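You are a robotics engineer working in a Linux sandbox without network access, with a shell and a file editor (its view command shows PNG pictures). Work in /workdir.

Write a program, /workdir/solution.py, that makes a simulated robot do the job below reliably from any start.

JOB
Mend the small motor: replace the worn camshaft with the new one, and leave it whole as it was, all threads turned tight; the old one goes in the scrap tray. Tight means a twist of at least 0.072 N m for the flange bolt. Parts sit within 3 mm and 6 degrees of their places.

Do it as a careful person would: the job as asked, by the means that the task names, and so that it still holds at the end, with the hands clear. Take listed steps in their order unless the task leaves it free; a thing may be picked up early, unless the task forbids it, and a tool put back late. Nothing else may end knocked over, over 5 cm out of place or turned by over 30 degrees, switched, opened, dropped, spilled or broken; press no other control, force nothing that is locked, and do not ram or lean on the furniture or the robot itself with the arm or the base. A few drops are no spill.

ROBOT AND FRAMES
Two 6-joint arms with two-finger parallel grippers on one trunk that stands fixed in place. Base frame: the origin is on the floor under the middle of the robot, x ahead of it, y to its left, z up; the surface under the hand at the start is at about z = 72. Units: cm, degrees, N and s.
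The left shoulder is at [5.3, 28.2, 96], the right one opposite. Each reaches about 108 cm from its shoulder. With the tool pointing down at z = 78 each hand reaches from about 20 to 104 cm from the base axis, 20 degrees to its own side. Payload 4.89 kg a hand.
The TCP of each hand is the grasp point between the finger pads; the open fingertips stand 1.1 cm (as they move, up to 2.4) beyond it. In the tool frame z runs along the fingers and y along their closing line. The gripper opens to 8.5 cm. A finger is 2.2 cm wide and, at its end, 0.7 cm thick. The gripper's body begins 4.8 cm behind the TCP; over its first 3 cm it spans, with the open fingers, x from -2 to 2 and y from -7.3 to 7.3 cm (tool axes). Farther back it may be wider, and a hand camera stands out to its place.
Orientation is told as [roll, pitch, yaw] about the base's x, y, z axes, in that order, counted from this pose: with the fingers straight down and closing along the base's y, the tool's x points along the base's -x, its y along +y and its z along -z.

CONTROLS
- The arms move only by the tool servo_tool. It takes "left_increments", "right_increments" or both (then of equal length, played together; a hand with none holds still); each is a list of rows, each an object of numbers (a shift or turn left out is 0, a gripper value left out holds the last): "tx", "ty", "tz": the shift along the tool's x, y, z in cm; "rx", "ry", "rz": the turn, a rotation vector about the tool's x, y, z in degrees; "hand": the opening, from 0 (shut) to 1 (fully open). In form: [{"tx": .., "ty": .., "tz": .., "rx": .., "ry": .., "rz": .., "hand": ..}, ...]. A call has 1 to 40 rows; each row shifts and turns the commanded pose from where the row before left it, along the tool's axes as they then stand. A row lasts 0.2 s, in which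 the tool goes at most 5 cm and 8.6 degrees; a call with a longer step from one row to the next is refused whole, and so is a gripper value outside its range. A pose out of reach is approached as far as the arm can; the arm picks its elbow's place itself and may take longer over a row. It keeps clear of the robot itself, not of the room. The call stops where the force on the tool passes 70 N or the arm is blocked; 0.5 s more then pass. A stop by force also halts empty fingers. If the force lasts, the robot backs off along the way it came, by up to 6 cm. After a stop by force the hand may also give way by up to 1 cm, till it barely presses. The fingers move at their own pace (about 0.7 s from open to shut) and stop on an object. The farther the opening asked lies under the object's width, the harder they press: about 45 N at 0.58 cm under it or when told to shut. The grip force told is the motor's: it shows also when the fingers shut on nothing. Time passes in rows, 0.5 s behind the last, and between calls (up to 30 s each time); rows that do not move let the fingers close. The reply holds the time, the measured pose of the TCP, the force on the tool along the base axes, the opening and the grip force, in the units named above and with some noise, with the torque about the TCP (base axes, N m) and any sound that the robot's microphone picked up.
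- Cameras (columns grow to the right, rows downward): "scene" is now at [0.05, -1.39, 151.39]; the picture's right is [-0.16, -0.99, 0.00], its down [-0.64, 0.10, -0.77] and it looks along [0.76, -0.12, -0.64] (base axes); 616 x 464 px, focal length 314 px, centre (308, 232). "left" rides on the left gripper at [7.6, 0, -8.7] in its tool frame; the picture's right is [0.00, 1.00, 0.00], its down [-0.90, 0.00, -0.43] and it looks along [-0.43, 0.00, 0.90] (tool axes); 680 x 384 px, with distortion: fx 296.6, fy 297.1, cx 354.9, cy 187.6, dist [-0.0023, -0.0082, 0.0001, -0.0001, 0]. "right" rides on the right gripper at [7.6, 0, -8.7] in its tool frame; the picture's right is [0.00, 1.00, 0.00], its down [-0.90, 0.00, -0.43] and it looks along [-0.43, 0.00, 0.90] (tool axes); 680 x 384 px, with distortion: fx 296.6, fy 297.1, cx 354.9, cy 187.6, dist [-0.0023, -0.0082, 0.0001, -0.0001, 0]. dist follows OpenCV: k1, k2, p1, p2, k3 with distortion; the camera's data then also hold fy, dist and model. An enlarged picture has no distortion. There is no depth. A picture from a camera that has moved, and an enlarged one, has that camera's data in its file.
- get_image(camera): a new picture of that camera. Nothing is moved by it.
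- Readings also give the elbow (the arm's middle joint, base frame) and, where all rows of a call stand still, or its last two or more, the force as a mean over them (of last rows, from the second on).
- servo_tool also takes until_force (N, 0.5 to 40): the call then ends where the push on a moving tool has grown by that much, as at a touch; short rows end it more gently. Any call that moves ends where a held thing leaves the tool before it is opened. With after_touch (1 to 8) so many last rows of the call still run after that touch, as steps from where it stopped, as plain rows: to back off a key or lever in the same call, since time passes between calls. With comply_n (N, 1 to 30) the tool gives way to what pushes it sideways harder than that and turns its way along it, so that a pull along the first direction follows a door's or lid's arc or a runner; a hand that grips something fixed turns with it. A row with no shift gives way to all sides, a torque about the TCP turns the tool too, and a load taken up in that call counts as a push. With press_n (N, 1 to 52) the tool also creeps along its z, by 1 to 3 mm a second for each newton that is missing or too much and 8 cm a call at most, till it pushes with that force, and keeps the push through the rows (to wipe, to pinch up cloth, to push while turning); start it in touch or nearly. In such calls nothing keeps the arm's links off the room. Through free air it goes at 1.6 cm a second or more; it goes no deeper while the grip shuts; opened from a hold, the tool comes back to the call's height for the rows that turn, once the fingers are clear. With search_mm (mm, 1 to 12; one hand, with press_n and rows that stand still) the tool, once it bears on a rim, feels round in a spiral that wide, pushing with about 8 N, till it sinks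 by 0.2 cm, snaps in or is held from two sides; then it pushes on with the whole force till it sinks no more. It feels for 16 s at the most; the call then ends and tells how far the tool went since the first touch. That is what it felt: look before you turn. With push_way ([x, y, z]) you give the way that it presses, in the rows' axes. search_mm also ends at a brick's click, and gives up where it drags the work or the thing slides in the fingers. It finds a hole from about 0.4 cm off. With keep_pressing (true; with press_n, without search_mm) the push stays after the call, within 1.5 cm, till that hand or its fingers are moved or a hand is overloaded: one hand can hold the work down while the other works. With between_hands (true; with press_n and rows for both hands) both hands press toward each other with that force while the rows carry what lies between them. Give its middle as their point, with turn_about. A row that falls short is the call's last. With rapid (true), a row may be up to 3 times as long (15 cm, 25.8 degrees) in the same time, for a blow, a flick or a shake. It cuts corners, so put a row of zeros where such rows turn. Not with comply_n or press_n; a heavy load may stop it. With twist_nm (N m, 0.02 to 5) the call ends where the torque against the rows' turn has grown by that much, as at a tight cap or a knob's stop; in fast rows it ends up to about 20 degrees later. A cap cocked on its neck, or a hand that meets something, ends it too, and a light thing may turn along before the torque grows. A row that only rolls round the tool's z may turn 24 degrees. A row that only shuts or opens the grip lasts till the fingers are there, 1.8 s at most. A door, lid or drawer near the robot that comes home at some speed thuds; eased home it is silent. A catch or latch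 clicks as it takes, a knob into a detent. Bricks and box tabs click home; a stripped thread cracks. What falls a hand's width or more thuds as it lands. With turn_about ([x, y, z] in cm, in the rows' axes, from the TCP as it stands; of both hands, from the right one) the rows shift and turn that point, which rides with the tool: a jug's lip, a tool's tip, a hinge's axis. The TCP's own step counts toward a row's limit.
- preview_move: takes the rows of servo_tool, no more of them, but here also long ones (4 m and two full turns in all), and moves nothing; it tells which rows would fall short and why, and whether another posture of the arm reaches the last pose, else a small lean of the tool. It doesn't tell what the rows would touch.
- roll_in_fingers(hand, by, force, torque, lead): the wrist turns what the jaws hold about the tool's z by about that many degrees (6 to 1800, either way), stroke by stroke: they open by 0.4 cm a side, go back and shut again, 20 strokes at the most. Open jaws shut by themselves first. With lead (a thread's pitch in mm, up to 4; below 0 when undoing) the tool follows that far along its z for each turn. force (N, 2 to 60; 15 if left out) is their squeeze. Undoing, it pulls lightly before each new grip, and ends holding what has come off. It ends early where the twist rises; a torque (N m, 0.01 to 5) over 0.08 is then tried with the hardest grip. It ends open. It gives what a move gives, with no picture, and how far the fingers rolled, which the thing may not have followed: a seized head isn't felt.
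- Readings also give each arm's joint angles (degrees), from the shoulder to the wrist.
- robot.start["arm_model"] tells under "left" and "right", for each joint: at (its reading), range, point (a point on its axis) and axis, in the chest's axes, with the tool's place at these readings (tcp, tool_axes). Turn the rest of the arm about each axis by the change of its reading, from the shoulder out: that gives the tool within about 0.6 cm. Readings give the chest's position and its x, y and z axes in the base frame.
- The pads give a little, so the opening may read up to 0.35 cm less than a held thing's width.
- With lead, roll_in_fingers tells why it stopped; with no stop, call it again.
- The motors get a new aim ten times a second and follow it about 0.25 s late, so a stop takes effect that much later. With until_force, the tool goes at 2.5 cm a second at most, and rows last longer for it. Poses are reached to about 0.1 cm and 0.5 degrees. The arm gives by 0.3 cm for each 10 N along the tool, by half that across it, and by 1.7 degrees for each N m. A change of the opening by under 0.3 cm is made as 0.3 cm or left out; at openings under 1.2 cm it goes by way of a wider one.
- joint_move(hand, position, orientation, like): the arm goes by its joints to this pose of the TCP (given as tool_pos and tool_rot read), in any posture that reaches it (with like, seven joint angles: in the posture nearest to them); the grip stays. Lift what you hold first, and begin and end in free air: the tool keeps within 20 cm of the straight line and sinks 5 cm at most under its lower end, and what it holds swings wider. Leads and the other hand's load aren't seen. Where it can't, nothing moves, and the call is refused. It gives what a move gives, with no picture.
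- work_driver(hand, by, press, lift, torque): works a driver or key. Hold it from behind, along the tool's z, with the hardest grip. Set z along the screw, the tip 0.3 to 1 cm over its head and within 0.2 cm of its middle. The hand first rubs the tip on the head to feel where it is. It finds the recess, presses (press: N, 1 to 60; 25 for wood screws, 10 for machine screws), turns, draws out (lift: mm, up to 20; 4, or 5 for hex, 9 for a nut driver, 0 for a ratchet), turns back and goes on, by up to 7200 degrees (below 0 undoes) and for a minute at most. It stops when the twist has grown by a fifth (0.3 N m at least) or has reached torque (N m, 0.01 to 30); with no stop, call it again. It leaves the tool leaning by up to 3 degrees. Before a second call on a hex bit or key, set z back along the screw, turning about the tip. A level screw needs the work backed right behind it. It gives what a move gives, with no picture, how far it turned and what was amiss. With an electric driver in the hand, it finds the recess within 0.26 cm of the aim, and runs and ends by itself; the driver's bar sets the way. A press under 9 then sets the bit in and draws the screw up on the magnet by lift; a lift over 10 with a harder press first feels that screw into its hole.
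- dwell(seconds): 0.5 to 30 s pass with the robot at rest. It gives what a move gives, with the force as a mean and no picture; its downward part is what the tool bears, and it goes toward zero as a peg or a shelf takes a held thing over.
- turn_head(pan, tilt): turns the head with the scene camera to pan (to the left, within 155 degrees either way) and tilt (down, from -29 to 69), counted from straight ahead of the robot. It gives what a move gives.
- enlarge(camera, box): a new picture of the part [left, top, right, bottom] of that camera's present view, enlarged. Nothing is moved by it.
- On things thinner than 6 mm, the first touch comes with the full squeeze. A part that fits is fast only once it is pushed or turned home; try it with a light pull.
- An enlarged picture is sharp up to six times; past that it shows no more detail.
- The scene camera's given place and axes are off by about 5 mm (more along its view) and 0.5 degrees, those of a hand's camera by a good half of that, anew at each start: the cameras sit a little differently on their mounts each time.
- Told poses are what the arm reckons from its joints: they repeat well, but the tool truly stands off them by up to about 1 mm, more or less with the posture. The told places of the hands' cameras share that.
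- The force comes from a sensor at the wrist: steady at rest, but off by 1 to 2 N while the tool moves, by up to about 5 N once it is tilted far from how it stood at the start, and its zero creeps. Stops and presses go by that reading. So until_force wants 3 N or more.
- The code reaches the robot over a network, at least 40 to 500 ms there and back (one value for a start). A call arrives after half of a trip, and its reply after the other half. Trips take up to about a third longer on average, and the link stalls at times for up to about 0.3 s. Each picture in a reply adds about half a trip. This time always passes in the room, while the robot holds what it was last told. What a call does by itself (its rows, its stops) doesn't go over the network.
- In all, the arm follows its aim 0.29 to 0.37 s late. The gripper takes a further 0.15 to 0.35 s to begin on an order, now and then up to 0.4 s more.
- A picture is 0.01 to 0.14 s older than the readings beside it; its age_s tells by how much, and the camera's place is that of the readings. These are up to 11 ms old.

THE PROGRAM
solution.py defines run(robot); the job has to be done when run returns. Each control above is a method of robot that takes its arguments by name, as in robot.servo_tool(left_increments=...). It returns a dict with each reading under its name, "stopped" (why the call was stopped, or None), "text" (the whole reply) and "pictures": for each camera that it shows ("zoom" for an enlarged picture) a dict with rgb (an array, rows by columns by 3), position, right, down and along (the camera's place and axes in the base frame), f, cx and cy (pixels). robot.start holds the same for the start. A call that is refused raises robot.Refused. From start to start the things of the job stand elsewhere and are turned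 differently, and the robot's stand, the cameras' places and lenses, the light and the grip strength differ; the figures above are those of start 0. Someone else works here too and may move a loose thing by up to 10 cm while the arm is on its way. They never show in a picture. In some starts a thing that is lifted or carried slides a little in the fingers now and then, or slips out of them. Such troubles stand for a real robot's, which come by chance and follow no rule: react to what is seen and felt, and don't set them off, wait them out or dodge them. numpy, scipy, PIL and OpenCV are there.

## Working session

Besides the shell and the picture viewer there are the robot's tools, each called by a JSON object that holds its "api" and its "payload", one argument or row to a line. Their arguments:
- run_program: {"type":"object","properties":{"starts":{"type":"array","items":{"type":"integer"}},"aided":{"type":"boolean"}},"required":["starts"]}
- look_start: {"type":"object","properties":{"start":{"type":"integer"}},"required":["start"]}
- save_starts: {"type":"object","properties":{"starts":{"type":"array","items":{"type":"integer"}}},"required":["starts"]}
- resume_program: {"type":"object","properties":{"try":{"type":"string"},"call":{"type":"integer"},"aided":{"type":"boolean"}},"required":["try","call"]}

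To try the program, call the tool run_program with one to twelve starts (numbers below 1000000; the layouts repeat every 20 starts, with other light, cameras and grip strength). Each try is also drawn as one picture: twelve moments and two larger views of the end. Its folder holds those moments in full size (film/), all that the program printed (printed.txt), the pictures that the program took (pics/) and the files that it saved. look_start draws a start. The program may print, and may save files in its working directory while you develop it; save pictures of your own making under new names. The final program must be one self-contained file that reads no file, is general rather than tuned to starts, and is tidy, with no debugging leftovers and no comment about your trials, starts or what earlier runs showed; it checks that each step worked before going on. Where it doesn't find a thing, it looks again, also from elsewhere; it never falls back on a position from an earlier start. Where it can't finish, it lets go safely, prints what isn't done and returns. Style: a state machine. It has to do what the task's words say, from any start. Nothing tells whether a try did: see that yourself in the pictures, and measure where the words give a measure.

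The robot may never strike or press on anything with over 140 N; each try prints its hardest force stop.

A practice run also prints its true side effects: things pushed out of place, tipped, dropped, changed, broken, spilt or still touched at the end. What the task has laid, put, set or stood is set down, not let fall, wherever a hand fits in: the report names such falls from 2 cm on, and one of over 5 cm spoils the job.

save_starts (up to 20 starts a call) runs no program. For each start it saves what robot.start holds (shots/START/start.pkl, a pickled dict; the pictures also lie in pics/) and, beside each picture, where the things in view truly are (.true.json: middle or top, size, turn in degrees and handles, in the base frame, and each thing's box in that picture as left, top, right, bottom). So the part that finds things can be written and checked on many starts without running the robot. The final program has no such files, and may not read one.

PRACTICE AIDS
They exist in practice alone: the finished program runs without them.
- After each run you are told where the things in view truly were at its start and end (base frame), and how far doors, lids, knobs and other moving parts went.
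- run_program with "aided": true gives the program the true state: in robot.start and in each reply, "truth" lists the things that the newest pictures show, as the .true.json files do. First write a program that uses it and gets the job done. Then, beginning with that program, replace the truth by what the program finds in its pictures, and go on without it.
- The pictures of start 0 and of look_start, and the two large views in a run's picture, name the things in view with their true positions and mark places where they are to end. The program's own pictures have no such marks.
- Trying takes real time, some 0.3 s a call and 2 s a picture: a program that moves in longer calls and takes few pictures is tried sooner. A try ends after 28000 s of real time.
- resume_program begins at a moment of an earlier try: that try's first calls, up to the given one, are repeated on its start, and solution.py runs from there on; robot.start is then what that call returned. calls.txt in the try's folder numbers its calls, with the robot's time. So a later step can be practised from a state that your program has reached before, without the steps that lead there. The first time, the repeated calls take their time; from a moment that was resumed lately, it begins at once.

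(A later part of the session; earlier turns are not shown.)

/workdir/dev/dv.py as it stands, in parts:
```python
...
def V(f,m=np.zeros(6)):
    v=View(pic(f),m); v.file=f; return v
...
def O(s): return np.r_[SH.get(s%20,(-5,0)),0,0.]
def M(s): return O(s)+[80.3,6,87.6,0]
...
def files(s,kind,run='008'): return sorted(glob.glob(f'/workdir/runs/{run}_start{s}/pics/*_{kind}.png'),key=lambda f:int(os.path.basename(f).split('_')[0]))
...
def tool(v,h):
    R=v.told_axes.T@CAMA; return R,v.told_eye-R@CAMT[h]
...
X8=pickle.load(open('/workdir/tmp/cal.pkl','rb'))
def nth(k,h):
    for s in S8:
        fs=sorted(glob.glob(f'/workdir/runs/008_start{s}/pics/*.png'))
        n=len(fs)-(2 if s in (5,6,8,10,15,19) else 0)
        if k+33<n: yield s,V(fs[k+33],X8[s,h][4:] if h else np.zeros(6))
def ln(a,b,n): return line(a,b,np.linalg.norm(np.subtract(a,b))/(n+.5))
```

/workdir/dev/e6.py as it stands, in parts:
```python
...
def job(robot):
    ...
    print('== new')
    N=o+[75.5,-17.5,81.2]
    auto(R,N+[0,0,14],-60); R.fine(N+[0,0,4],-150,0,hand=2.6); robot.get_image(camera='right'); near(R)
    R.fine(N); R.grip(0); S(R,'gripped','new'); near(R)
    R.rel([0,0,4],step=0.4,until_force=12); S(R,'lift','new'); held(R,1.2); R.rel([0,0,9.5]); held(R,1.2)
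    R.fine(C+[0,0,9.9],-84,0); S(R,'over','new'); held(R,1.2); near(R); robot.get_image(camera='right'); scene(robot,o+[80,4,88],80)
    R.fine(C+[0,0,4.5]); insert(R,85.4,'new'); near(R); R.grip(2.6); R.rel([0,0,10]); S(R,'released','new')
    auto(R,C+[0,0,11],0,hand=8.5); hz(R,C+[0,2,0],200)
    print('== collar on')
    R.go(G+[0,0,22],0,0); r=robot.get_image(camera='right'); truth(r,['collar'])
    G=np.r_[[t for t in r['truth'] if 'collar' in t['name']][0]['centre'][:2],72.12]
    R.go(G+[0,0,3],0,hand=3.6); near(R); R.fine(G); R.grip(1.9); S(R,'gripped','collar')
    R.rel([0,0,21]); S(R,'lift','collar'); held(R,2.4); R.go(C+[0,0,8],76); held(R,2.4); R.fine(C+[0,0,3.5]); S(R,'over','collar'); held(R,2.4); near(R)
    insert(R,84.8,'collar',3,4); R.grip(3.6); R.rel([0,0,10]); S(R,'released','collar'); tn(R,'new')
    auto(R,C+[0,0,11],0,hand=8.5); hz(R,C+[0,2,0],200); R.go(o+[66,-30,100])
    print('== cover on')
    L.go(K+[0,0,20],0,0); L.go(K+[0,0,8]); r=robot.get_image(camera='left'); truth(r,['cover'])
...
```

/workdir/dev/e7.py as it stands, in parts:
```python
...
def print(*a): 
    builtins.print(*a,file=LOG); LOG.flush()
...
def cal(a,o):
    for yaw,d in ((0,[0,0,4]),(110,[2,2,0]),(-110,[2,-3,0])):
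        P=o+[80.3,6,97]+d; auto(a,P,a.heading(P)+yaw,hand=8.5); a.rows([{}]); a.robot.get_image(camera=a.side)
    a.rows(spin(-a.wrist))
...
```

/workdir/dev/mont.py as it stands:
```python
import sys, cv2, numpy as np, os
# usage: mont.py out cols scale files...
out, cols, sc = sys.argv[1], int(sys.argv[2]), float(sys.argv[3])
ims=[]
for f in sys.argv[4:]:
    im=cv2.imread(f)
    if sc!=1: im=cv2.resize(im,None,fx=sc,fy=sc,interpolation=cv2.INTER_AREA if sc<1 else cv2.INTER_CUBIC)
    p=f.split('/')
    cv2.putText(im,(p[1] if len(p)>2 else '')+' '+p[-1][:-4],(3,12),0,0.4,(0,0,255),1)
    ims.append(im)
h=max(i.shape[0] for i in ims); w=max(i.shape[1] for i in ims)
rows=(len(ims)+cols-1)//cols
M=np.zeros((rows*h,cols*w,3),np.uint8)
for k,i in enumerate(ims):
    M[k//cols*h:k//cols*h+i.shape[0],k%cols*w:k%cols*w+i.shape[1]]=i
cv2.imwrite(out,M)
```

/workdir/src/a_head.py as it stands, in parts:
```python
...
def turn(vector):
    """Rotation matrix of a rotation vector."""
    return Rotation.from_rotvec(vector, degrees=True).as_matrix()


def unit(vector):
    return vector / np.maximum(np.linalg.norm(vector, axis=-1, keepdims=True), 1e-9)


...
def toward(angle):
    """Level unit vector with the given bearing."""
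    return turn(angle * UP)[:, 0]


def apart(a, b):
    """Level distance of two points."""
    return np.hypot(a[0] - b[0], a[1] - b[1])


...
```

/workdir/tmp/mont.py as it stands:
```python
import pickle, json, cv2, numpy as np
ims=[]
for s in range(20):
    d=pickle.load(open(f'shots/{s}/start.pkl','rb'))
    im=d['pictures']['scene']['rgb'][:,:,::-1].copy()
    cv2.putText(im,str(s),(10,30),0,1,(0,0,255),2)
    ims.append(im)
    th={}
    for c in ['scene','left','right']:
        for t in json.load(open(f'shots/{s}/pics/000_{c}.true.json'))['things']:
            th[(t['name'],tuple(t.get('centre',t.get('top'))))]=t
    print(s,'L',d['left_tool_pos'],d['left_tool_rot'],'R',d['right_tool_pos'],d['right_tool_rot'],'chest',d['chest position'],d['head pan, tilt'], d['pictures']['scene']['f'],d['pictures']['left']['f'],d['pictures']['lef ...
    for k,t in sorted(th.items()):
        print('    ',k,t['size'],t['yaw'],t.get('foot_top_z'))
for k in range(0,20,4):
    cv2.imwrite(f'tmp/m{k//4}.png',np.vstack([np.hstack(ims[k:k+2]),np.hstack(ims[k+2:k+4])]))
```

```bash
cd /workdir; sed -n '/== cover/,/== in C/p' runs/009_start1/log.txt | grep -v '^    T' | cut -c1-150 | head -34; for s in 2 0; do echo S$s; sed -n '/== in C/,$p' runs/009_start$s/log.txt | grep -v '^    T' | sed -e 's/lean.*\] y/y/; s/inhand.*yaw/yaw/; s/^\[[0-9.|]*\] //' | tr '\n' ' ' | sed -e 's/  */ /g; s/ \(in [0-9]\|more\|==\)/\n\1/g' | grep -v '^in [12345] ' | cut -c1-200 | head -$((s==2?28:14)); done
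```

```text
== cover
[352.7|739] gripped l tip[80.22 5.98 88.02] lean[-0.4 -0.3] y-0.1 F[0.8 -1.7 0.6] T[0.24 0.06 -0.03] gap 4.81 gf 46.6
        cover [80.4, 5.0, 87.4] inhand [-0.18, -0.98, 0.63] yaw -90.0 rel -90 tilt 0
[355.0|745] lift l tip[80.32 5.98 88.37] lean[-0.4 -0.2] y-0.2 F[-0.7 -0.4 -5.3] T[0.08 0.09 -0.04] gap 4.81 gf 46.7
        cover [80.4, 5.0, 87.7] inhand [-0.08, -0.98, 0.68] yaw -90.0 rel -90 tilt 0
[357.4|752] lift l tip[80.32 5.98 88.81] lean[-0.4 -0.2] y-0.2 F[-0.2 0.4 -5.9] T[-0.03 0.05 -0.02] gap 4.81 gf 46.4
        cover [80.4, 5.0, 88.2] inhand [-0.08, -0.98, 0.62] yaw -90.0 rel -90 tilt 0
[359.8|760] lift l tip[80.32 5.97 89.54] lean[-0.4 -0.2] y-0.2 F[-0.1 0.0 -6.0] T[0.01 0.03 -0.04] gap 4.81 gf 47.0
        cover [80.4, 5.0, 88.9] inhand [-0.08, -0.97, 0.65] yaw -90.0 rel -90 tilt 0
[362.1|767] lift l tip[80.31 5.98 90.07] lean[-0.4 -0.2] y-0.2 F[-0.7 0.0 -5.4] T[0.04 -0.01 -0.02] gap 4.81 gf 46.6
        cover [80.4, 5.0, 89.4] inhand [-0.09, -0.98, 0.68] yaw -90.0 rel -90 tilt 0
[366.2|777] lift l tip[80.26 5.99 96.51] lean[-0.4 -0.2] y-0.2 F[-0.3 -0.7 -6.2] T[0.14 -0.04 -0.03] gap 4.81 gf 46.8
        cover [80.4, 5.0, 95.9] inhand [-0.14, -0.99, 0.62] yaw -90.0 rel -90 tilt 0
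[369.6|785] carried l tip[81.89 28.47 96.58] lean[-0.1 -0.3] y0.2 F[-0.3 -0.3 -5.8] T[0.07 -0.05 -0.02] gap 4.81 gf 46.7
        cover [82.0, 27.5, 95.9] inhand [-0.1, -0.97, 0.68] yaw -90.0 rel -90 tilt 0
[372.3|792] low l tip[81.93 28.52 79.65] lean[-0.1 -0.3] y0.2 F[-0.2 -0.4 -6.9] T[0.08 -0.02 -0.01] gap 4.81 gf 46.5
        cover [82.1, 27.5, 79.0] inhand [-0.16, -1.02, 0.65] yaw -90.0 rel -90 tilt 0
[375.7|799] down l tip[82.0 28.49 76.73] lean[-0.4 -0.3] y0.2 F[0.5 -0.2 -4.5] T[0.06 0.07 -0.01] gap 4.81 gf 46.7
       stopped in row 14 (left hand): force
        cover [82.1, 27.5, 76.1] inhand [-0.09, -0.99, 0.64] yaw -90.0 rel -90 tilt 0
[388.1|812] gripped l tip[81.98 28.48 76.76] lean[0.1 -0.1] y-0.1 F[-0.2 -0.6 0.2] T[0.41 0.03 0.11] gap 4.81 gf 46.4
        cover [82.1, 27.5, 76.1] inhand [-0.12, -0.99, 0.66] yaw -90.0 rel -90 tilt 0
[390.9|818] lift l tip[82.03 28.4 96.29] lean[0.1 -0.1] y-0.1 F[0.3 0.3 -6.4] T[-0.03 0.05 -0.04] gap 4.81 gf 46.4
        cover [82.2, 27.4, 95.6] inhand [-0.17, -1.01, 0.69] yaw -90.0 rel -90 tilt 0
[395.0|826] over l tip[80.31 5.99 96.34] lean[0.1 0.5] y0.4 F[-0.3 0.4 -5.0] T[-0.04 -0.03 -0.03] gap 4.81 gf 46.2
        cover [80.4, 5.0, 95.7] inhand [-0.09, -1.0, 0.64] yaw -89.0 rel -89 tilt 1
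[403.0|844] in l tip[80.25 6.01 88.07] lean[0.1 0.5] y0.4 F[0.1 0.1 -4.8] T[0.01 0.0 0.0] gap 4.81 gf 46.1
       stopped in row 36 (left hand): force
        cover [80.4, 5.0, 87.4] inhand [-0.15, -1.02, 0.67] yaw -90.0 rel -90 tilt 0
[406.3|848] released l tip[80.24 5.99 96.06] lean[0.1 0.4] y0.4 F[0.4 0.3 -0.2] T[-0.03 0.06 -0.05] gap 8.51 gf 0.0
        cover [80.4, 5.0, 87.4] inhand [-0.21, -1.01, 8.66] yaw -90.0 rel -90 tilt 0
== in C
S2
== in C
in 0 l tip[88.03 1.75 88.63] y-168.6 F[3.9 -0.2 0.6] T[-0.06 0.12 0.01] gap 1.2 gf 45.6 bolt [88.1, 1.8, 86.8] yaw -109.0 rel 60 tilt 0
in 6 l tip[88.0 1.72 87.87] y-169.0 F[0.2 0.8 0.6] T[-0.11 -0.01 0.0] gap 1.2 gf 45.8 bolt [88.0, 1.8, 86.2] yaw -109.0 rel 60 tilt 0
in 7 l tip[88.05 1.73 87.83] y25.5 F[-0.3 -0.3 -0.1] T[0.03 -0.01 -0.42] gap 1.25 gf 45.7 stopped in row 7 (left hand): the torque grew by the amount asked; the commanded pose is now the measured one 
more l tip[88.07 1.74 87.82] y24.1 F[1.2 -0.3 0.4] T[0.02 0.14 -0.04] gap 1.2 gf 45.9 bolt [88.0, 1.8, 86.1] yaw 142.0 rel 118 tilt 0
more l tip[88.07 1.74 87.82] y22.7 F[-0.1 -0.1 0.9] T[0.01 -0.01 0.05] gap 1.2 gf 46.0 bolt [88.0, 1.8, 86.1] yaw 142.0 rel 119 tilt 0
more l tip[88.07 1.74 87.82] y20.9 F[0.5 0.1 0.3] T[0.13 -0.04 0.13] gap 1.2 gf 45.8 bolt [88.0, 1.8, 86.1] yaw 142.0 rel 121 tilt 0
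== in A
in 0 l tip[73.13 12.88 88.73] y-163.6 F[6.4 5.5 0.3] T[0.11 -0.21 0.01] gap 1.2 gf 45.1 bolt [72.9, 12.8, 86.8] yaw 76.0 rel -120 tilt 0
in 6 l tip[72.96 12.77 87.95] y-163.9 F[2.7 4.9 0.3] T[-0.01 0.03 0.02] gap 1.2 gf 45.9 bolt [72.9, 12.8, 86.2] yaw 76.0 rel -120 tilt 0
in 7 l tip[72.87 12.74 87.91] y44.3 F[-0.1 0.4 0.4] T[-0.01 0.02 -0.35] gap 1.25 gf 45.9 stopped in row 6 (left hand): the torque grew by the amount asked; the commanded pose is now the measured one b
more l tip[72.87 12.74 87.91] y43.0 F[-0.1 0.7 1.6] T[-0.05 0.18 -0.03] gap 1.2 gf 45.6 bolt [72.9, 12.8, 86.1] yaw -19.0 rel -62 tilt 0
more l tip[72.87 12.74 87.91] y41.3 F[0.2 0.3 0.1] T[-0.07 -0.07 0.08] gap 1.2 gf 45.5 bolt [72.9, 12.8, 86.1] yaw -19.0 rel -60 tilt 0
more l tip[72.87 12.75 87.91] y39.5 F[0.2 0.0 0.3] T[-0.11 -0.04 0.17] gap 1.2 gf 46.1 bolt [72.9, 12.8, 86.1] yaw -19.0 rel -58 tilt 0
== in B
in 0 l tip[76.63 -4.0 88.66] y-176.1 F[4.7 3.8 0.9] T[0.02 -0.18 -0.01] gap 1.2 gf 46.0 bolt [76.5, -4.0, 86.8] yaw -116.0 rel 60 tilt 0
in 6 l tip[76.6 -4.0 87.91] y-175.9 F[2.4 4.5 0.4] T[-0.06 0.1 -0.01] gap 1.2 gf 46.2 bolt [76.5, -4.0, 86.2] yaw -116.0 rel 60 tilt 0
in 7 l tip[76.41 -4.06 87.86] y26.2 F[0.5 0.5 0.4] T[0.07 0.0 -0.33] gap 1.25 gf 46.1 stopped in row 6 (left hand): the torque grew by the amount asked; the commanded pose is now the measured one bolt
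more l tip[76.4 -4.06 87.86] y25.2 F[0.4 -0.2 0.2] T[-0.03 0.09 0.01] gap 1.2 gf 45.8 bolt [76.5, -4.0, 86.1] yaw 144.0 rel 119 tilt 0
more l tip[76.4 -4.06 87.86] y23.5 F[0.7 -0.2 0.3] T[-0.03 -0.02 0.14] gap 1.2 gf 45.6 bolt [76.5, -4.0, 86.1] yaw 144.0 rel 121 tilt 0
more l tip[76.4 -4.05 87.86] y21.5 F[-0.6 0.1 0.7] T[-0.12 0.04 0.2] gap 1.2 gf 45.6 bolt [76.5, -4.0, 86.1] yaw 143.0 rel 122 tilt 0
== in D
in 0 l tip[86.09 14.01 88.64] y-160.3 F[0.2 -2.5 1.0] T[0.0 0.11 -0.01] gap 1.2 gf 46.0 bolt [86.2, 14.1, 86.8] yaw -160.0 rel 0 tilt 0
in 6 l tip[86.13 14.05 87.87] y-161.0 F[1.0 0.4 0.2] T[0.13 0.03 0.02] gap 1.2 gf 45.7 bolt [86.2, 14.1, 86.2] yaw -161.0 rel 0 tilt 0
in 7 l tip[86.16 14.07 87.83] y60.2 F[0.1 -0.7 0.7] T[0.03 0.06 -0.34] gap 1.25 gf 46.2 stopped in row 5 (left hand): the torque grew by the amount asked; the commanded pose is now the measured one bo
more l tip[86.16 14.08 87.82] y58.8 F[-0.1 0.2 0.4] T[0.0 0.09 0.05] gap 1.2 gf 45.8 bolt [86.2, 14.1, 86.1] yaw 118.0 rel 59 tilt 0
more l tip[86.16 14.08 87.83] y56.9 F[0.8 0.0 -0.4] T[-0.06 -0.02 0.12] gap 1.2 gf 45.7 bolt [86.2, 14.1, 86.1] yaw 118.0 rel 61 tilt 0
more l tip[86.17 14.08 87.83] y55.2 F[0.9 0.5 0.1] T[-0.11 0.15 0.21] gap 1.2 gf 45.3 bolt [86.2, 14.1, 86.1] yaw 117.0 rel 62 tilt 0 
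S0
== in C
in 0 l tip[87.92 1.77 88.62] y-167.3 F[1.3 -0.6 0.4] T[-0.03 0.05 0.01] gap 1.2 gf 45.0 bolt [88.0, 1.8, 86.8] yaw -107.0 rel 60 tilt 0
in 6 l tip[87.95 1.76 87.88] y-167.8 F[-0.3 -0.7 0.0] T[0.08 -0.09 0.02] gap 1.2 gf 44.7 bolt [88.0, 1.8, 86.2] yaw -108.0 rel 60 tilt 0
in 7 l tip[87.92 1.75 87.83] y32.6 F[0.6 -1.4 0.0] T[0.2 0.01 -0.37] gap 1.23 gf 44.2 stopped in row 6 (left hand): the torque grew by the amount asked; the commanded pose is now the measured one bolt
more l tip[87.93 1.74 87.83] y31.7 F[1.7 -2.0 -0.1] T[0.16 -0.07 -0.01] gap 1.23 gf 44.3 bolt [88.0, 1.8, 86.1] yaw 150.0 rel 118 tilt 0
more l tip[87.91 1.73 87.83] y29.8 F[0.5 -1.2 0.6] T[0.14 -0.03 0.1] gap 1.2 gf 45.2 bolt [88.0, 1.8, 86.1] yaw 150.0 rel 120 tilt 0
more l tip[87.9 1.73 87.83] y27.9 F[1.9 -1.0 -0.2] T[-0.06 0.1 0.18] gap 1.23 gf 45.1 bolt [88.0, 1.8, 86.1] yaw 149.0 rel 121 tilt 0
== in A
in 0 l tip[72.84 12.66 88.65] y-163.3 F[-0.1 2.7 2.8] T[0.23 0.01 0.0] gap 1.2 gf 44.6 bolt [72.8, 12.6, 86.8] yaw -103.0 rel 60 tilt 0
in 6 l tip[72.83 12.67 87.87] y-163.4 F[-0.2 2.8 2.6] T[0.0 -0.03 0.0] gap 1.2 gf 45.1 bolt [72.8, 12.6, 86.2] yaw -104.0 rel 59 tilt 0
in 7 l tip[72.74 12.6 87.8] y34.5 F[1.1 -0.7 -0.5] T[0.14 -0.08 -0.35] gap 1.23 gf 44.8 stopped in row 7 (left hand): the torque grew by the amount asked; the commanded pose is now the measured one bo
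more l tip[72.74 12.6 87.8] y33.7 F[-1.6 -0.5 1.0] T[0.09 -0.1 -0.01] gap 1.2 gf 44.7 bolt [72.8, 12.6, 86.1] yaw 152.0 rel 118 tilt 0
more l tip[72.74 12.6 87.8] y31.9 F[-0.2 -0.6 -0.1] T[0.14 -0.14 0.08] gap 1.2 gf 45.1 bolt [72.8, 12.6, 86.1] yaw 152.0 rel 120 tilt 0
more l tip[72.74 12.6 87.8] y30.1 F[-0.4 -0.5 0.8] T[0.03 0.1 0.18] gap 1.2 gf 44.1 bolt [72.8, 12.6, 86.1] yaw 152.0 rel 122 tilt 0
```

```bash
cd /workdir && cat > src/b_vision.py <<'E'
# ------------------------------------------------------------------ outlines
# An outline is an array of rows [point, tangent]; it runs anticlockwise round what it bounds.

def ring(centre, radius, count=32):
    angles = np.linspace(0, 2 * np.pi, count, endpoint=False)
    outward = np.c_[np.cos(angles), np.sin(angles), np.zeros(count)]
    return np.c_[np.asarray(centre) + radius * outward, np.cross(UP, outward)]


def path(corners, spacing):
    rows = []
    for a, b in zip(np.array(corners[:-1], float), np.array(corners[1:], float)):
        count = max(1, int(np.linalg.norm(b - a) / spacing))
        rows += [np.r_[a + (b - a) * (i + 1) / (count + 1), unit(b - a)] for i in range(count)]
    return np.array(rows)


def polygon(corners, z, spacing):
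    return path([(x, y, z) for x, y in [*corners, corners[0]]], spacing)


def moved(outline, rotation, shift=0.0):
    return np.c_[outline[:, :3] @ rotation.T + shift, outline[:, 3:] @ rotation.T]


def placed(outline, place):
    return moved(outline, turn(place[3] * UP), place[:3])


def fanned(outline, angles):
    return np.vstack([moved(outline, turn(angle * UP)) for angle in angles])


# ------------------------------------------------------------------ vision
# A cue weighs the log colour channels so that the inside of an outline is the brighter side;
# ANY takes edges of any kind.  A model is a list of (outline, cue).

DARK = np.array([[-1, -1, -1]]) / 3
YELLOW = np.array([[0.5, 0.5, -1]])
RED = np.array([[1.0, -1, 0]])
ANY = np.vstack([DARK, YELLOW, RED])


class View:
    """A picture, as seen by a pinhole camera at a known place."""

    def __init__(self, picture, mount):
        self.focal = np.array([picture['f'], picture.get('fy') or picture['f']], float)
        self.centre = np.array([picture['cx'], picture['cy']]) - 0.5
        rgb = np.ascontiguousarray(picture['rgb'], np.float32)
        self.size = np.array(rgb.shape[1::-1])
        if picture.get('dist') is not None:
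            lens = np.r_[np.c_[np.diag(self.focal), self.centre], [UP]]
            maps = cv2.initUndistortRectifyMap(lens, np.array(picture['dist'], float), None, lens,
                                               rgb.shape[1::-1], cv2.CV_32FC1)
            rgb = cv2.remap(rgb, *maps, cv2.INTER_LINEAR, borderMode=cv2.BORDER_REPLICATE)
        self.log = np.log(rgb + 25)
        self.told_eye = np.array(picture['position'], float)
        self.told_axes = np.array([picture[key] for key in ('right', 'down', 'along')], float)
        self.remount(mount)

    def remount(self, mount):
        """Correct the told camera place by a shift and a turn in the camera's own axes."""
        self.eye = self.told_eye + mount[:3] @ self.told_axes
        self.axes = turn(mount[3:]) @ self.told_axes
        return self

    def project(self, points):
        local = (points - self.eye) @ self.axes.T
        return local[..., :2] / np.maximum(local[..., 2:], 0.1) * self.focal + self.centre

    def onto(self, points, z):
        """Where the sight lines through the points cross the level z."""
        rays = points - self.eye
        return self.eye + rays * (z - self.eye[2]) / rays[..., 2:]

    def shows(self, pixels):
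        return np.all((pixels > 2) & (pixels < self.size - 3), axis=-1)

    def scale(self, point):
        """Pixels per cm at a point."""
        return self.focal[0] / np.linalg.norm(point[:3] - self.eye)

    def sample(self, pixels, blur):
        pixels = np.clip(pixels, -10, 5000).astype(np.float32)
        return cv2.remap(cv2.GaussianBlur(self.log, (0, 0), blur), pixels, None, cv2.INTER_LINEAR,
                         borderMode=cv2.BORDER_REPLICATE)

    def plan(self, centre, cells, grain):
        """A level square seen from above (x along the rows), and which cells are in the picture."""
        ticks = np.arange(-cells, cells + 1) * grain
        grid = np.stack([*np.meshgrid(ticks, ticks), np.zeros((len(ticks),) * 2)], -1)
        pixels = self.project(grid + centre[:3])
        return self.sample(pixels, max(0.5, 0.5 * grain * self.scale(centre))), self.shows(pixels)

    def scores(self, model, guess, cells, grain, yaws):
        """How well edges run along the model, for each yaw and each cell round the guess."""
        def flatten(outline, yaw):
            outline = placed(outline, guess + [0, 0, 0, yaw])
            points = self.onto(outline[:, :3], guess[2])
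            along = unit(self.onto(outline[:, :3] + 0.01 * outline[:, 3:], guess[2]) - points)
            return np.rint((points - guess[:3]) / grain).astype(int), 1j * along[:, 0] - along[:, 1]

        def planes(field):
            return np.dstack([field.real, field.imag]).astype(np.float32)

        flats = [[flatten(outline, yaw) for yaw in yaws] for outline, _ in model]
        rim = max(np.abs(spots).max() for turns in flats for spots, _ in turns)
        image, seen = self.plan(guess, cells + rim, grain)
        image = cv2.GaussianBlur(image, (0, 0), 0.8)
        slopes = np.gradient(image, axis=1) + 1j * np.gradient(image, axis=0)
        total = np.zeros((len(yaws), 2 * cells + 1, 2 * cells + 1))
        for (_, cue), turns in zip(model, flats):
            slope, power = slopes @ cue.T, min(len(cue), 2)
            strength = np.sqrt((np.abs(slope) ** 2).sum(-1) + 0.02 ** 2)
            field = planes((slope ** power).sum(-1) / strength ** power * seen)
            for layer, (spots, inward) in zip(total, turns):
                stamp = np.zeros((2 * rim + 1,) * 2, complex)
                np.add.at(stamp, (spots[:, 1] + rim, spots[:, 0] + rim), inward ** power)
                layer += cv2.matchTemplate(field, planes(stamp), cv2.TM_CCORR)
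        return total / sum(len(outline) for outline, _ in model)

    def snap(self, outline, cue, reach):
        """The edges within reach of an outline: which rows have one, its pixel and its normal."""
        pixels = self.project(outline[:, :3])
        along = unit(self.project(outline[:, :3] + 0.01 * outline[:, 3:]) - pixels)
        inward = np.c_[along[:, 1], -along[:, 0]]
        count = max(4, int(2 * reach * self.scale(outline.mean(0))))
        steps = np.arange(-count - 2, count + 3) / 2
        profile = self.sample(pixels[:, None] + steps[:, None] * inward[:, None], 1.0) @ cue.T
        slope = profile[:, 2:] - profile[:, :-2]
        slope = slope[..., 0] if len(cue) == 1 else np.linalg.norm(slope, axis=-1)
        before, here, after, steps = slope[:, :-2], slope[:, 1:-1], slope[:, 2:], steps[2:-2]
        peaks = np.where((here >= before) & (here > after) & (here > 0.008), here, 0)
        pick = np.arange(len(pixels)), np.argmax(peaks * np.exp(-(2.5 * steps / count) ** 2), 1)
        bend = np.minimum(before[pick] - 2 * here[pick] + after[pick], -1e-6)
        offset = steps[pick[1]] + 0.25 * (before[pick] - after[pick]) / bend
        found = (peaks[pick] > 0) & self.shows(pixels)
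        return found, (pixels + offset[:, None] * inward)[found], inward[found]


def search(views, model, guess, span, grain, yaws=(0,), lifts=(0,), avoid=()):
    """The place within span of the guess where the model fits the views best, and its score.

    avoid lists discs (centre, radius) that are left out.
    """
    cells = int(span / grain)
    xs, ys = np.meshgrid(*(middle + grain * np.arange(-cells, cells + 1) for middle in guess[:2]))
    best = guess, -1.0
    for lift in lifts:
        level = guess + [0, 0, lift, 0]
        total = np.mean([view.scores(model, level, cells, grain, yaws) for view in views], axis=0)
        for centre, radius in avoid:
            total[:, apart((xs, ys), centre) < radius] = -1
        k, j, i = np.unravel_index(np.argmax(total), total.shape)
        if total[k, j, i] > best[1]:
            best = np.array([xs[j, i], ys[j, i], level[2], level[3] + yaws[k]]), total[k, j, i]
    return best


def fit(layout, start, freedom, reaches):
    """Adjust parameters till the (view, outline, cue) triples of layout lie on the edges seen.

    freedom tells how far each parameter is expected to stray from start.
    """
    start, freedom = np.asarray(start, float), np.asarray(freedom, float)
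    change, identity = np.zeros(len(start)), np.eye(len(start))

    def misses(x, edges):
        return np.concatenate([
            ((view.project(outline[found, :3]) - pixels) * normals).sum(1)
            / view.scale(outline.mean(0))
            for (view, outline, _), (found, pixels, normals)
            in zip(layout(start + x * freedom), edges)])

    for reach in reaches:
        edges = [view.snap(outline, cue, reach)
                 for view, outline, cue in layout(start + change * freedom)]
        miss, step = misses(change, edges), np.zeros(len(start))
        slopes = np.column_stack([1000 * (misses(change + nudge / 1000, edges) - miss)
                                  for nudge in identity])
        for tolerance in reach * np.array([1, 0.7, 0.5, 0.35, 0.35]):
            weighted = slopes.T * 100 / (1 + ((miss + slopes @ step) / tolerance) ** 2) ** 2
            step = -np.linalg.solve(weighted @ slopes + identity, weighted @ miss + change)
        change = change + step
    return start + change * freedom


def fit_place(views, model, place, grain):
    def layout(x):
        return [(view, placed(outline, x), cue) for view in views for outline, cue in model]
    return fit(layout, place, [0.5, 0.5, 0.5, 10], grain * np.array([2.5, 1.8, 1.3]))


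E
cat > src/c_parts.py <<'E'
# ------------------------------------------------------------------ the parts
# The motor's frame, which the cover shares, lies on the crank's axis in the cover's top face.

BOLT_HOLES = [(7.68, -4.23, 0), (-7.55, 6.66, 0), (-3.78, -10.11, 0), (5.77, 8.09, 0)]  # crosswise
CASE_CORNERS = [(7.15, 6.44), (5.61, 7.56), (-5.65, 7.55), (-7.0, 6.37), (-7.0, -5.94),
                (-3.55, -9.55), (2.25, -9.8), (7.14, -4.03)]
GEAR_SEAT = (-1.21, -4.82, -3.17)   # middle of the cam gear's top face
CRANK_TOP = 4.4
COVER_DEPTH = 2.8
MOTOR_HEIGHT = 14.1                 # cover face over the board
BOARD_DEPTH = 1.5
COLLAR_SEAT = 0.89                  # collar's top over the gear's face
COLLAR_DEPTH = 0.6
CAM_FOOT = 6.33                     # camshaft's foot under the gear's face
HEAD_HEIGHT = 1.0                   # top of a tight bolt over the cover's face
THREAD_LENGTH = 0.75
THREAD_PITCH = 0.125
TRAY_DEPTH = 2.8

COVER_MODEL = [
    (np.vstack([polygon(CASE_CORNERS, 0, 0.6), ring((-1.21, -4.82, 0.61), 1.25, 12),
                fanned(polygon([(3, -0.14), (6, -0.14), (6, 0.14), (3, 0.14)], 0.15, 0.9),
                       (3.9, 50.1, 96.2, 186.4, -50.8))]), ANY),
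    (np.vstack([ring((0, 0, 1.44), 1.77, 40), ring((-3.82, 4.22, 0.99), 1.14, 28)]), DARK)]
CASE_MODEL = [
    (np.vstack([ring((x, y, -COVER_DEPTH), 0.94, 12) for x, y, _ in BOLT_HOLES]
               + [ring((0, 0, CRANK_TOP), 0.8, 12)]), ANY),
    (polygon(CASE_CORNERS, -COVER_DEPTH, 0.5), DARK)]
BOLT_MODEL = [
    (np.vstack([polygon([0.68 * toward(a)[:2] for a in range(0, 360, 60)], 0, 0.1),
                ring((0, 0, -0.79), 0.85, 24)]), ANY)]
COLLAR_MODEL = [(np.vstack([ring((0, 0, 0), 1.19), ring((0, 0, 0), 0.75)]), ANY)]
COLLAR_SKETCH = [(ring((0, 0, -0.2), 1.22), YELLOW), (ring((0, 0, -0.2), 0.66, 20), -YELLOW)]
TOOTH = path([(3.05, -0.16, 0), (3.38, -0.05, 0), (3.38, 0.05, 0), (3.05, 0.16, 0)], 1)
SHAFT_END = np.vstack([ring((0, 0, 3.28), 0.54, 24), ring((0, 0, 3.07), 0.7, 24)])
CAM_MODEL = [(np.vstack([fanned(TOOTH, (np.arange(44) + 0.5) * 360 / 44), SHAFT_END]), ANY)]
CAM_DOT = [(ring((2.09, 0, -0.1), 0.39), RED)]
CRANK_DOT = [(ring((0, 0, -0.08), 0.22), RED)]
WORN_SKETCH = [(np.vstack([ring((0, 0, -0.3), 3.3, 48), ring((0, 0, 3.1), 0.65, 12)]), ANY)]
NEW_SKETCH = [(ring((0, 0, -0.3), 3.3, 48), YELLOW), (ring((0, 0, 3.1), 0.65, 12), ANY)]
TRAY_MODEL = [(polygon([(8.4, -7.3), (8.4, 7.3), (-8.4, 7.3), (-8.4, -7.3)], 0, 0.8), RED)]


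def finger_model(gap):
    """The pale strips on the sides of the fully open fingers, in the tool's frame."""
    strips, ends = [], []
    for side in (1, -1):
        inner, outer = side * (gap / 2 + 0.184), side * (gap / 2 + 0.712)
        corners = [(inner, 0.746), (inner, -2.67), (outer, -2.67), (outer, -0.75)]
        strips.append(path([(1.095, y, z) for y, z in corners[::side]], 0.1))
        ends.append(path([(1.095, inner, 0.746), (1.095, outer, 0.746)], 0.07))
    return [(np.vstack(strips), -DARK), (np.vstack(ends), ANY)]


def spread(limit, step):
    """Evenly spaced values from -limit to limit."""
    return step * np.arange(-int(limit / step), int(limit / step) + 1)


def calibrate_mount(views, fingers, motor):
    """A hand camera's mount and the motor's place, from views of the cover and the open fingers.

    fingers holds the finger model of each view, in the base frame.
    """
    middle = np.r_[fingers[0][0][0][:, :3].mean(0), 0]
    model = [(moved(outline, np.eye(3), -middle[:3]), cue) for outline, cue in fingers[0]]
    seen, _ = search([views[0].remount(np.zeros(6))], model, middle, 1.2, 0.04, lifts=spread(1.4, 0.15))
    mount = np.r_[views[0].told_axes @ (middle - seen)[:3], 0, 0, 0]
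    views = [view.remount(mount) for view in views]
    motor, _ = search(views, COVER_MODEL, motor, 3, 0.15, spread(4.5, 1.5), spread(2, 0.4))

    def layout(x):
        cover = [(placed(outline, x), cue) for outline, cue in COVER_MODEL]
        return [(view.remount(x[4:]), *piece)
                for view, hand in zip(views, fingers) for piece in cover + hand]

    x = fit(layout, np.r_[motor, mount], [1, 1, 1, 3] + [0.3] * 6, (0.3, 0.2, 0.15, 0.1, 0.1))
    _, score = search([view.remount(x[4:]) for view in views], COVER_MODEL, x[:4], 0, 0.08)
    return x[4:], x[:4], score


E
cat > tmp/a.py <<'E'
exec(open('dev/dv.py').read())
X={}
for run,ss in (('009',range(9)),('008',(9,10,14,15,19))):
  for s in ss:
    for h in ('left','right'):
        vs=[V(f) for f in files(s,h,run)[1:4]]; t=time.time()
        fg=[[(moved(o,*tool(v,h)),c) for o,c in finger_model(8.51)] for v in vs]
        m,p,sc=calibrate_mount(vs,fg,M(s)+np.random.uniform(-1,1,4)*[1.5,1.5,1,2]); X[s,h]=np.r_[p,m]
        print(s,h[0],(p-M(s)).round(2),m.round(2),round(sc,2),round(time.time()-t,1))
pickle.dump(X,open('tmp/cal.pkl','wb'))
E
python3 tmp/a.py
```

```text
0 l [ 0.    0.   -0.01 -0.13] [ 0.18  0.24 -0.13  0.   -0.01  0.06] 0.63 3.2
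0 r [-0.   -0.03 -0.   -0.1 ] [-0.48 -0.34  0.06  0.07 -0.09  0.05] 0.68 3.6
1 l [-0.   -0.02  0.02  0.03] [-0.06 -0.11  0.32 -0.4  -0.13  0.04] 0.64 4.0
1 r [ 0.01 -0.05  0.03  0.06] [ 0.06 -0.29 -0.45  0.05  0.25  0.1 ] 0.65 4.4
2 l [ 0.02 -0.07 -0.   -0.03] [-0.13 -0.13 -0.02 -0.13 -0.11  0.  ] 0.65 4.7
2 r [ 0.   -0.04 -0.02  0.03] [0.12 0.02 0.07 0.1  0.22 0.09] 0.66 4.4
3 l [-0.11 -0.07 -0.07  0.09] [-0.04 -0.06  0.   -0.02 -0.13 -0.01] 0.65 4.5
3 r [-0.01  0.01 -0.01 -0.  ] [ 0.01 -0.04 -0.6   0.03 -0.15  0.11] 0.68 4.4
4 l [-0.   -0.03 -0.01  0.09] [-0.01  0.36 -0.41 -0.06  0.34  0.04] 0.66 4.6
4 r [-0.01  0.01 -0.    0.07] [ 0.08 -0.32  0.29 -0.15  0.08 -0.17] 0.7 4.4
5 l [0.01 0.   0.04 0.03] [ 0.03  0.23  0.27 -0.29  0.25 -0.18] 0.64 4.7
5 r [-0.03  0.1   0.05  0.16] [-0.05 -0.16 -0.13  0.07  0.19  0.16] 0.67 4.4
6 l [-0.01 -0.03 -0.02 -0.05] [ 0.16  0.27  0.59  0.11 -0.12  0.04] 0.65 4.3
6 r [ 0.04 -0.07 -0.11  0.09] [ 0.09 -0.13 -0.87 -0.36 -0.19 -0.04] 0.7 4.6
7 l [-0.04 -0.01  0.   -0.05] [ 0.15 -0.01  0.14  0.15 -0.33 -0.3 ] 0.65 4.7
7 r [-0.01 -0.    0.01  0.04] [-0.13  0.2  -0.21 -0.21 -0.15  0.4 ] 0.69 4.4
8 l [-0.05 -0.02 -0.03  0.05] [-0.04  0.14 -0.44  0.13  0.13  0.07] 0.65 4.7
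8 r [-0.04 -0.04  0.    0.06] [ 0.09 -0.18 -0.09  0.01  0.1  -0.07] 0.68 4.3
9 l [-0.01 -0.03 -0.02 -0.23] [ 0.26  0.    0.36 -0.27  0.32  0.23] 0.67 4.9
9 r [-0.   -0.03  0.04 -0.04] [-0.04 -0.07  0.29  0.12  0.15 -0.07] 0.7 4.5
10 l [ 0.05 -0.01 -0.03 -0.09] [-0.12 -0.13  0.01  0.14 -0.05 -0.04] 0.68 4.7
10 r [-0.   -0.   -0.02  0.09] [-0.02  0.05 -0.26  0.   -0.14 -0.24] 0.68 4.3
14 l [-0.02 -0.02  0.   -0.09] [ 0.07 -0.1  -0.01  0.14  0.27  0.19] 0.67 4.8
14 r [-0.   -0.02 -0.05  0.07] [-0.28 -0.15  0.6  -0.12  0.02 -0.13] 0.67 4.4
15 l [ 0.   -0.01  0.01 -0.17] [ 0.21 -0.13 -0.52  0.14 -0.18  0.06] 0.69 4.4
15 r [-0.06 -0.03 -0.09 -0.08] [-0.12 -0.39 -0.22  0.19  0.06  0.12] 0.7 4.3
19 l [-0.01 -0.05  0.02 -0.03] [ 0.08 -0.25 -0.26 -0.06  0.19  0.03] 0.67 4.6
19 r [ 0.01 -0.06 -0.01  0.07] [-0.19 -0.04  0.34  0.33  0.17  0.11] 0.68 4.2
```

```bash
cd /workdir && cat > tmp/a.py <<'E'
exec(open('dev/dv.py').read())
rnd=np.random.default_rng(0)
def rep(n,res):
    e=np.array([r[0] for r in res]); s=np.array([r[1] for r in res])
    print(f'{n:14s} n={len(s)} score {s.min():.2f}..{np.median(s):.2f}..{s.max():.2f} mean',e.mean(0).round(2),'max',abs(e).max(0).round(2),flush=True)
def J(p,a): return p+np.r_[rnd.uniform(-a,a,2),0,0]
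res=[[] for _ in range(6)]; t=time.time()
for s in range(9):
    z=[V(f) for f in files(s,'zoom','009')[:2]]; w=V(files(s,'scene','009')[2])
    p,sc=search(z[:1],COVER_MODEL,np.array([75,0,87.6,0]),22,0.3,spread(179,4)); res[0].append((p-M(s),sc))
    q,sc=search(z[:1],COVER_MODEL,np.array([75,0,87.6,0]),22,0.3,spread(179,4),avoid=[(M(s),4)]); res[1].append((q-M(s),sc))
    p,sc=search(z[1:],COVER_MODEL,p,2,0.15,spread(5,1)); res[2].append((p-M(s),sc))
    q,sc=search([w],TRAY_MODEL,p-[0,0,10.9,0],40,0.6,spread(89,6)); res[3].append((q-O(s)-[91.5,-23.2,76.7,0],sc))
    q,sc=search([w],NEW_SKETCH,p-[0,0,7.4,0],35,0.4); res[4].append((q-O(s)-[75.5,-17.5,80.2,0],sc))
    q,sc=search([w],NEW_SKETCH,p-[0,0,7.4,0],35,0.4,avoid=[(q,3)]); res[5].append((q-O(s)-[75.5,-17.5,80.2,0],sc))
for n,r in zip(('motor','motor neg','motor2','tray','new','new neg'),res): rep(n,r)
print(time.time()-t)
def test(n,k,h,model,P,span,grain,yaws=(0,),avoid=0,dofit=True,j=None):
    out=[]
    for s,v in nth(k,h):
        P0=O(s)+P
        p,sc=search([v],model,J(P0,span*.6 if j is None else j),span,grain,yaws,avoid=[(P0,avoid)])
        if dofit and not avoid: p=fit_place([v],model,p,grain)
        out.append((p-P0,sc))
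    rep(n,out)
R='right';L='left'
for av in (0,2.5):
    print('avoid',av)
    test('cover board',3,L,COVER_MODEL,[82,28.5,76.3,0],12,.2,spread(30,2.5),av)
    test('case L',4,L,CASE_MODEL,[80.3,6,87.6,0],3,.1,spread(3,1.5),av)
    test('case R',6,R,CASE_MODEL,[80.3,6,87.6,0],3,.1,spread(3,1.5),av)
    test('collar on',7,R,COLLAR_MODEL,[79.09,1.18,85.32,0],3,.04,(0,),av)
    test('collar on new',31,R,COLLAR_MODEL,[79.09,1.18,85.32,0],3,.04,(0,),av)
    test('collar tab',12,R,COLLAR_MODEL,[64,-12,72.6,0],3,.04,(0,),av)
    test('collar far',28,R,COLLAR_SKETCH,[64,-12,72.6,0],13,.12,(0,),av,False,3)
    test('worn',7,R,CAM_MODEL,[79.09,1.18,84.43,76],3,.05,spread(4.1,1.17),av)
    test('new in',27,R,CAM_MODEL,[79.09,1.18,84.43,76],3,.05,spread(4.1,1.17),av)
    test('new',21,R,CAM_MODEL,[75.5,-17.5,80.23,10],3,.05,spread(4.1,1.17),av)
    test('tray',17,R,TRAY_MODEL,[91.5,-23.2,76.7,0],4,.2,spread(6,2),av)
test('no collar',27,R,COLLAR_MODEL,[79.09,1.18,85.32,0],.3,.04,j=0)
test('no cam',19,R,CAM_MODEL,[79.09,1.18,84.43,76],1,.05,spread(4.1,1.17))
test('no cover',4,L,COVER_MODEL,[80.3,6,87.6,0],2,.1,spread(3,1.5))
test('dot',27,R,CAM_DOT,[79.09,1.18,84.43,76],.1,.05,spread(179,1.5),j=0,dofit=False)
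test('dot hidden',13,R,CAM_DOT,[79.09,1.18,84.43,76],.1,.05,spread(179,1.5),j=0,dofit=False)
test('crankdot',27,R,CRANK_DOT,[79.97,4.7,84.43,0],.5,.03,j=0,dofit=False)
E
time python3 tmp/a.py
```

```text
motor          n=9 score 0.54..0.62..0.64 mean [-0.9  -0.52  0.   -0.89] max [2.1 1.5 0.  4. ]
motor neg      n=9 score 0.37..0.39..0.42 mean [11.5  -2.59  0.   48.89] max [ 19.2  27.2   0.  176. ]
motor2         n=9 score 0.53..0.60..0.67 mean [-0.83 -0.61  0.    0.11] max [1.95 1.35 0.   1.  ]
tray           n=9 score 0.94..0.95..0.95 mean [-1.3  -0.21 -0.    0.11] max [3.4  1.15 0.   1.  ]
new            n=9 score 0.68..0.77..0.79 mean [-2.26  0.14 -0.    0.11] max [3.55 1.15 0.   1.  ]
new neg        n=9 score 0.46..0.51..0.58 mean [26.86 20.98 -0.    0.11] max [33.5 45.5  0.   1. ]
20.196483612060547
avoid 0
cover board    n=9 score 0.54..0.60..0.66 mean [-0.04 -0.02  0.01 -0.18] max [0.13 0.15 0.04 0.37]
case L         n=9 score 0.57..0.70..0.81 mean [-0.02 -0.02  0.01 -0.  ] max [0.06 0.07 0.13 0.22]
case R         n=9 score 0.61..0.67..0.68 mean [-0.04  0.07  0.01 -0.24] max [0.16 0.41 0.27 2.15]
collar on      n=9 score 0.60..0.63..0.64 mean [-0.04  0.03  0.01  0.  ] max [0.08 0.18 0.1  0.  ]
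collar on new  n=6 score 0.57..0.61..0.62 mean [-0.02  0.02 -0.02  0.  ] max [0.08 0.09 0.04 0.  ]
collar tab     n=9 score 0.88..0.94..0.95 mean [ 0.04 -0.01 -0.01  0.  ] max [0.17 0.13 0.04 0.  ]
collar far     n=9 score 0.79..0.98..0.98 mean [0.02 0.06 0.   0.  ] max [0.21 0.26 0.   0.  ]
worn           n=9 score 0.20..0.23..0.29 mean [-0.08  0.01 -0.04  1.02] max [0.37 0.29 0.28 3.72]
new in         n=9 score 0.25..0.28..0.32 mean [ 0.04 -0.07 -0.02  0.54] max [0.24 0.17 0.13 3.66]
new            n=9 score 0.21..0.24..0.38 mean [-0.08 -0.03  0.04 -0.39] max [0.46 0.43 0.19 3.41]
tray           n=9 score 0.98..0.98..0.98 mean [-0.3   0.07  0.38  0.  ] max [0.32 0.17 0.45 0.26]
avoid 2.5
cover board    n=9 score 0.27..0.29..0.32 mean [ 0.64 -4.61  0.   -4.72] max [15.74  5.59  0.   30.  ]
case L         n=9 score 0.23..0.29..0.36 mean [-1.71 -0.91  0.    1.  ] max [2.76 4.04 0.   3.  ]
case R         n=9 score 0.31..0.35..0.40 mean [-1.6  -1.48  0.   -0.33] max [2.64 2.66 0.   3.  ]
collar on      n=9 score 0.29..0.30..0.34 mean [ 0.34 -0.03  0.    0.  ] max [1.67 4.05 0.   0.  ]
collar on new  n=6 score 0.24..0.26..0.33 mean [-0.02  0.42  0.    0.  ] max [2.99 4.11 0.   0.  ]
collar tab     n=9 score 0.16..0.18..0.21 mean [ 2.34 -0.24  0.    0.  ] max [4.37 4.51 0.   0.  ]
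collar far     n=9 score 0.22..0.24..0.32 mean [11.4   9.25  0.    0.  ] max [14.14 15.32  0.    0.  ]
worn           n=9 score 0.13..0.15..0.19 mean [-0.45  1.67  0.   -0.52] max [3.61 2.96 0.   3.51]
new in         n=9 score 0.10..0.14..0.16 mean [-1.16  1.22  0.    1.3 ] max [3.5  3.37 0.   3.51]
new            n=9 score 0.10..0.12..0.16 mean [ 0.72 -0.04  0.    0.65] max [3.53 3.32 0.   3.51]
tray           n=9 score 0.44..0.49..0.52 mean [1.34 0.78 0.   0.44] max [3.61 3.45 0.   2.  ]
no collar      n=9 score 0.28..0.31..0.37 mean [-0.21  0.08 -0.01  0.  ] max [0.3  0.29 0.04 0.  ]
no cam         n=9 score 0.12..0.15..0.23 mean [-0.23  0.16 -0.04  0.49] max [1.39 1.48 0.18 3.85]
no cover       n=9 score 0.21..0.28..0.32 mean [-0.85 -0.15 -0.12 -0.57] max [2.21 2.8  0.25 3.01]
dot            n=9 score 0.99..0.99..1.00 mean [0.03 0.02 0.   0.67] max [0.1 0.1 0.  3. ]
dot hidden     n=9 score 0.26..0.29..0.36 mean [ 0.03 -0.08  0.   13.67] max [ 0.1  0.1  0.  39. ]
crankdot       n=9 score 0.99..0.99..0.99 mean [-0.    0.02  0.    0.  ] max [0.03 0.12 0.   0.  ]
real	0m53.165s
user	0m52.295s
sys	0m0.693s
```

```bash
cd /workdir && cat >> dev/dv.py <<'E'
rnd=np.random.default_rng(0)
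def rep(n,res):
    e=np.array([r[0] for r in res]); s=np.array([r[1] for r in res])
    print(f'{n:14s} n={len(s)} score {s.min():.2f}..{np.median(s):.2f}..{s.max():.2f} mean',e.mean(0).round(2),'max',abs(e).max(0).round(2),flush=True)
def J(p,a): return p+np.r_[rnd.uniform(-a,a,2),0,0]
def dims(name,items,f,d0,reaches=(.2,.1,.06),fr=.5):
    vs=[(v,np.array(p,float)+O(s)+np.r_[(X8[s,h][:4]-M(s))[:3],0]) for k,h,p in items for s,v in nth(k,h)]
    def lay(d):
        m=f(d); return [(v,placed(o,p),c) for v,p in vs for o,c in m]
    d=fit(lay,d0,np.ones(len(d0))*fr,reaches); print(name,d); return d
R='right';L='left'
E
cat > tmp/a.py <<'E'
exec(open('dev/dv.py').read())
mo=(80.3,6,87.6,0); cam=(79.09,1.18,84.43,76); new=(75.5,-17.5,80.23,10)
CC=np.array(CASE_CORNERS); c=CC.mean(0); I=c+(CC-c)*[0.9,0.92]
NS=[14,2,16,2,18,7,8,10]
pl=lambda d,z:np.vstack([ln((*d[(i-1)%8],z),(*d[i],z),NS[i]) for i in range(8)])
d=dims('inner',[(4,L,mo),(6,R,mo),(9,R,mo),(14,R,mo),(24,R,mo)],lambda d:[(pl(d[:16].reshape(8,2),d[16]),DARK),(pl(CC,d[16]),DARK)],np.r_[I.ravel(),-2.8],(.25,.15,.1))
dims('groove',[(13,R,cam),(27,R,cam),(7,R,cam),(21,R,new)],lambda d:[(np.vstack([ring((0,0,d[0]),d[1],48),ring((0,0,d[2]),d[3])]),ANY)],[-.05,2.72,.28,.95],(.1,.06))
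CASE=[CASE_MODEL[0],(np.vstack([polygon(CC,d[16],.6),polygon(d[:16].reshape(8,2),d[16],.6)]),DARK)]
for k,h in ((4,L),(6,R)):
    out=[]
    for s,v in nth(k,h):
        P0=X8[s,h][:4]; p,sc=search([v],CASE,J(P0,1),2,.1,spread(3,1.5)); out.append((fit_place([v],CASE,p,.1)-P0,sc))
    rep('case',out)
ROUND=[(np.vstack([SHAFT_END,ring((0,0,-.05),2.72,40),ring((0,0,.28),.95,12)]),ANY)]
for n,k,P in (('worn',7,cam),('worn13',13,cam),('new in',27,cam),('new',21,new),('none',19,cam)):
    out=[];o2=[];o3=[]
    for s,v in nth(k,R):
        P0=O(s)+P+np.r_[(X8[s,R][:4]-M(s))[:3],0]; p,sc=search([v],ROUND,J(P0,1),1.5,.04); out.append((p-P0,sc))
        q,s2=search([v],CAM_DOT,p,0,.05,spread(179,1)); 
        if k==13: q[3]=76
        o2.append((fit_place([v],ROUND+CAM_DOT,q,.04)-P0,s2)); o3.append((fit_place([v],CAM_MODEL+CAM_DOT,q,.04)-P0,s2))
    rep(n,out); rep('  round+dot',o2); rep('  teeth+dot',o3)
E
time python3 tmp/a.py; python3 dev/mont.py tmp/m1.png 4 0.7 $(ls runs/009_start3/pics/*.png | tail -17 | grep -v scene | head -16)  $(ls runs/009_start4/pics/*.png | tail -12 | grep -v scene | head -12)
```

```text
Traceback (most recent call last):
  File "/workdir/tmp/a.py", line 6, in <module>
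    d=dims('inner',[(4,L,mo),(6,R,mo),(9,R,mo),(14,R,mo),(24,R,mo)],lambda d:[(pl(d[:16].reshape(8,2),d[16]),DARK),(pl(CC,d[16]),DARK)],np.r_[I.ravel(),-2.8],(.25,.15,.1))
  File "<string>", line 56, in dims
  File "<string>", line 178, in fit
  File "<string>", line 55, in lay
  File "/workdir/tmp/a.py", line 6, in <lambda>
    d=dims('inner',[(4,L,mo),(6,R,mo),(9,R,mo),(14,R,mo),(24,R,mo)],lambda d:[(pl(d[:16].reshape(8,2),d[16]),DARK),(pl(CC,d[16]),DARK)],np.r_[I.ravel(),-2.8],(.25,.15,.1))
                                                                               ~~^^^^^^^^^^^^^^^^^^^^^^^^^^^
  File "/workdir/tmp/a.py", line 5, in <lambda>
    pl=lambda d,z:np.vstack([ln((*d[(i-1)%8],z),(*d[i],z),NS[i]) for i in range(8)])
                             ~~^^^^^^^^^^^^^^^^^^^^^^^^^^^^^^^^^
  File "<string>", line 46, in ln
NameError: name 'line' is not defined. Did you mean: 'slice'?

real	0m1.:00s
user	0m2.000s
sys	0m0.231s
```

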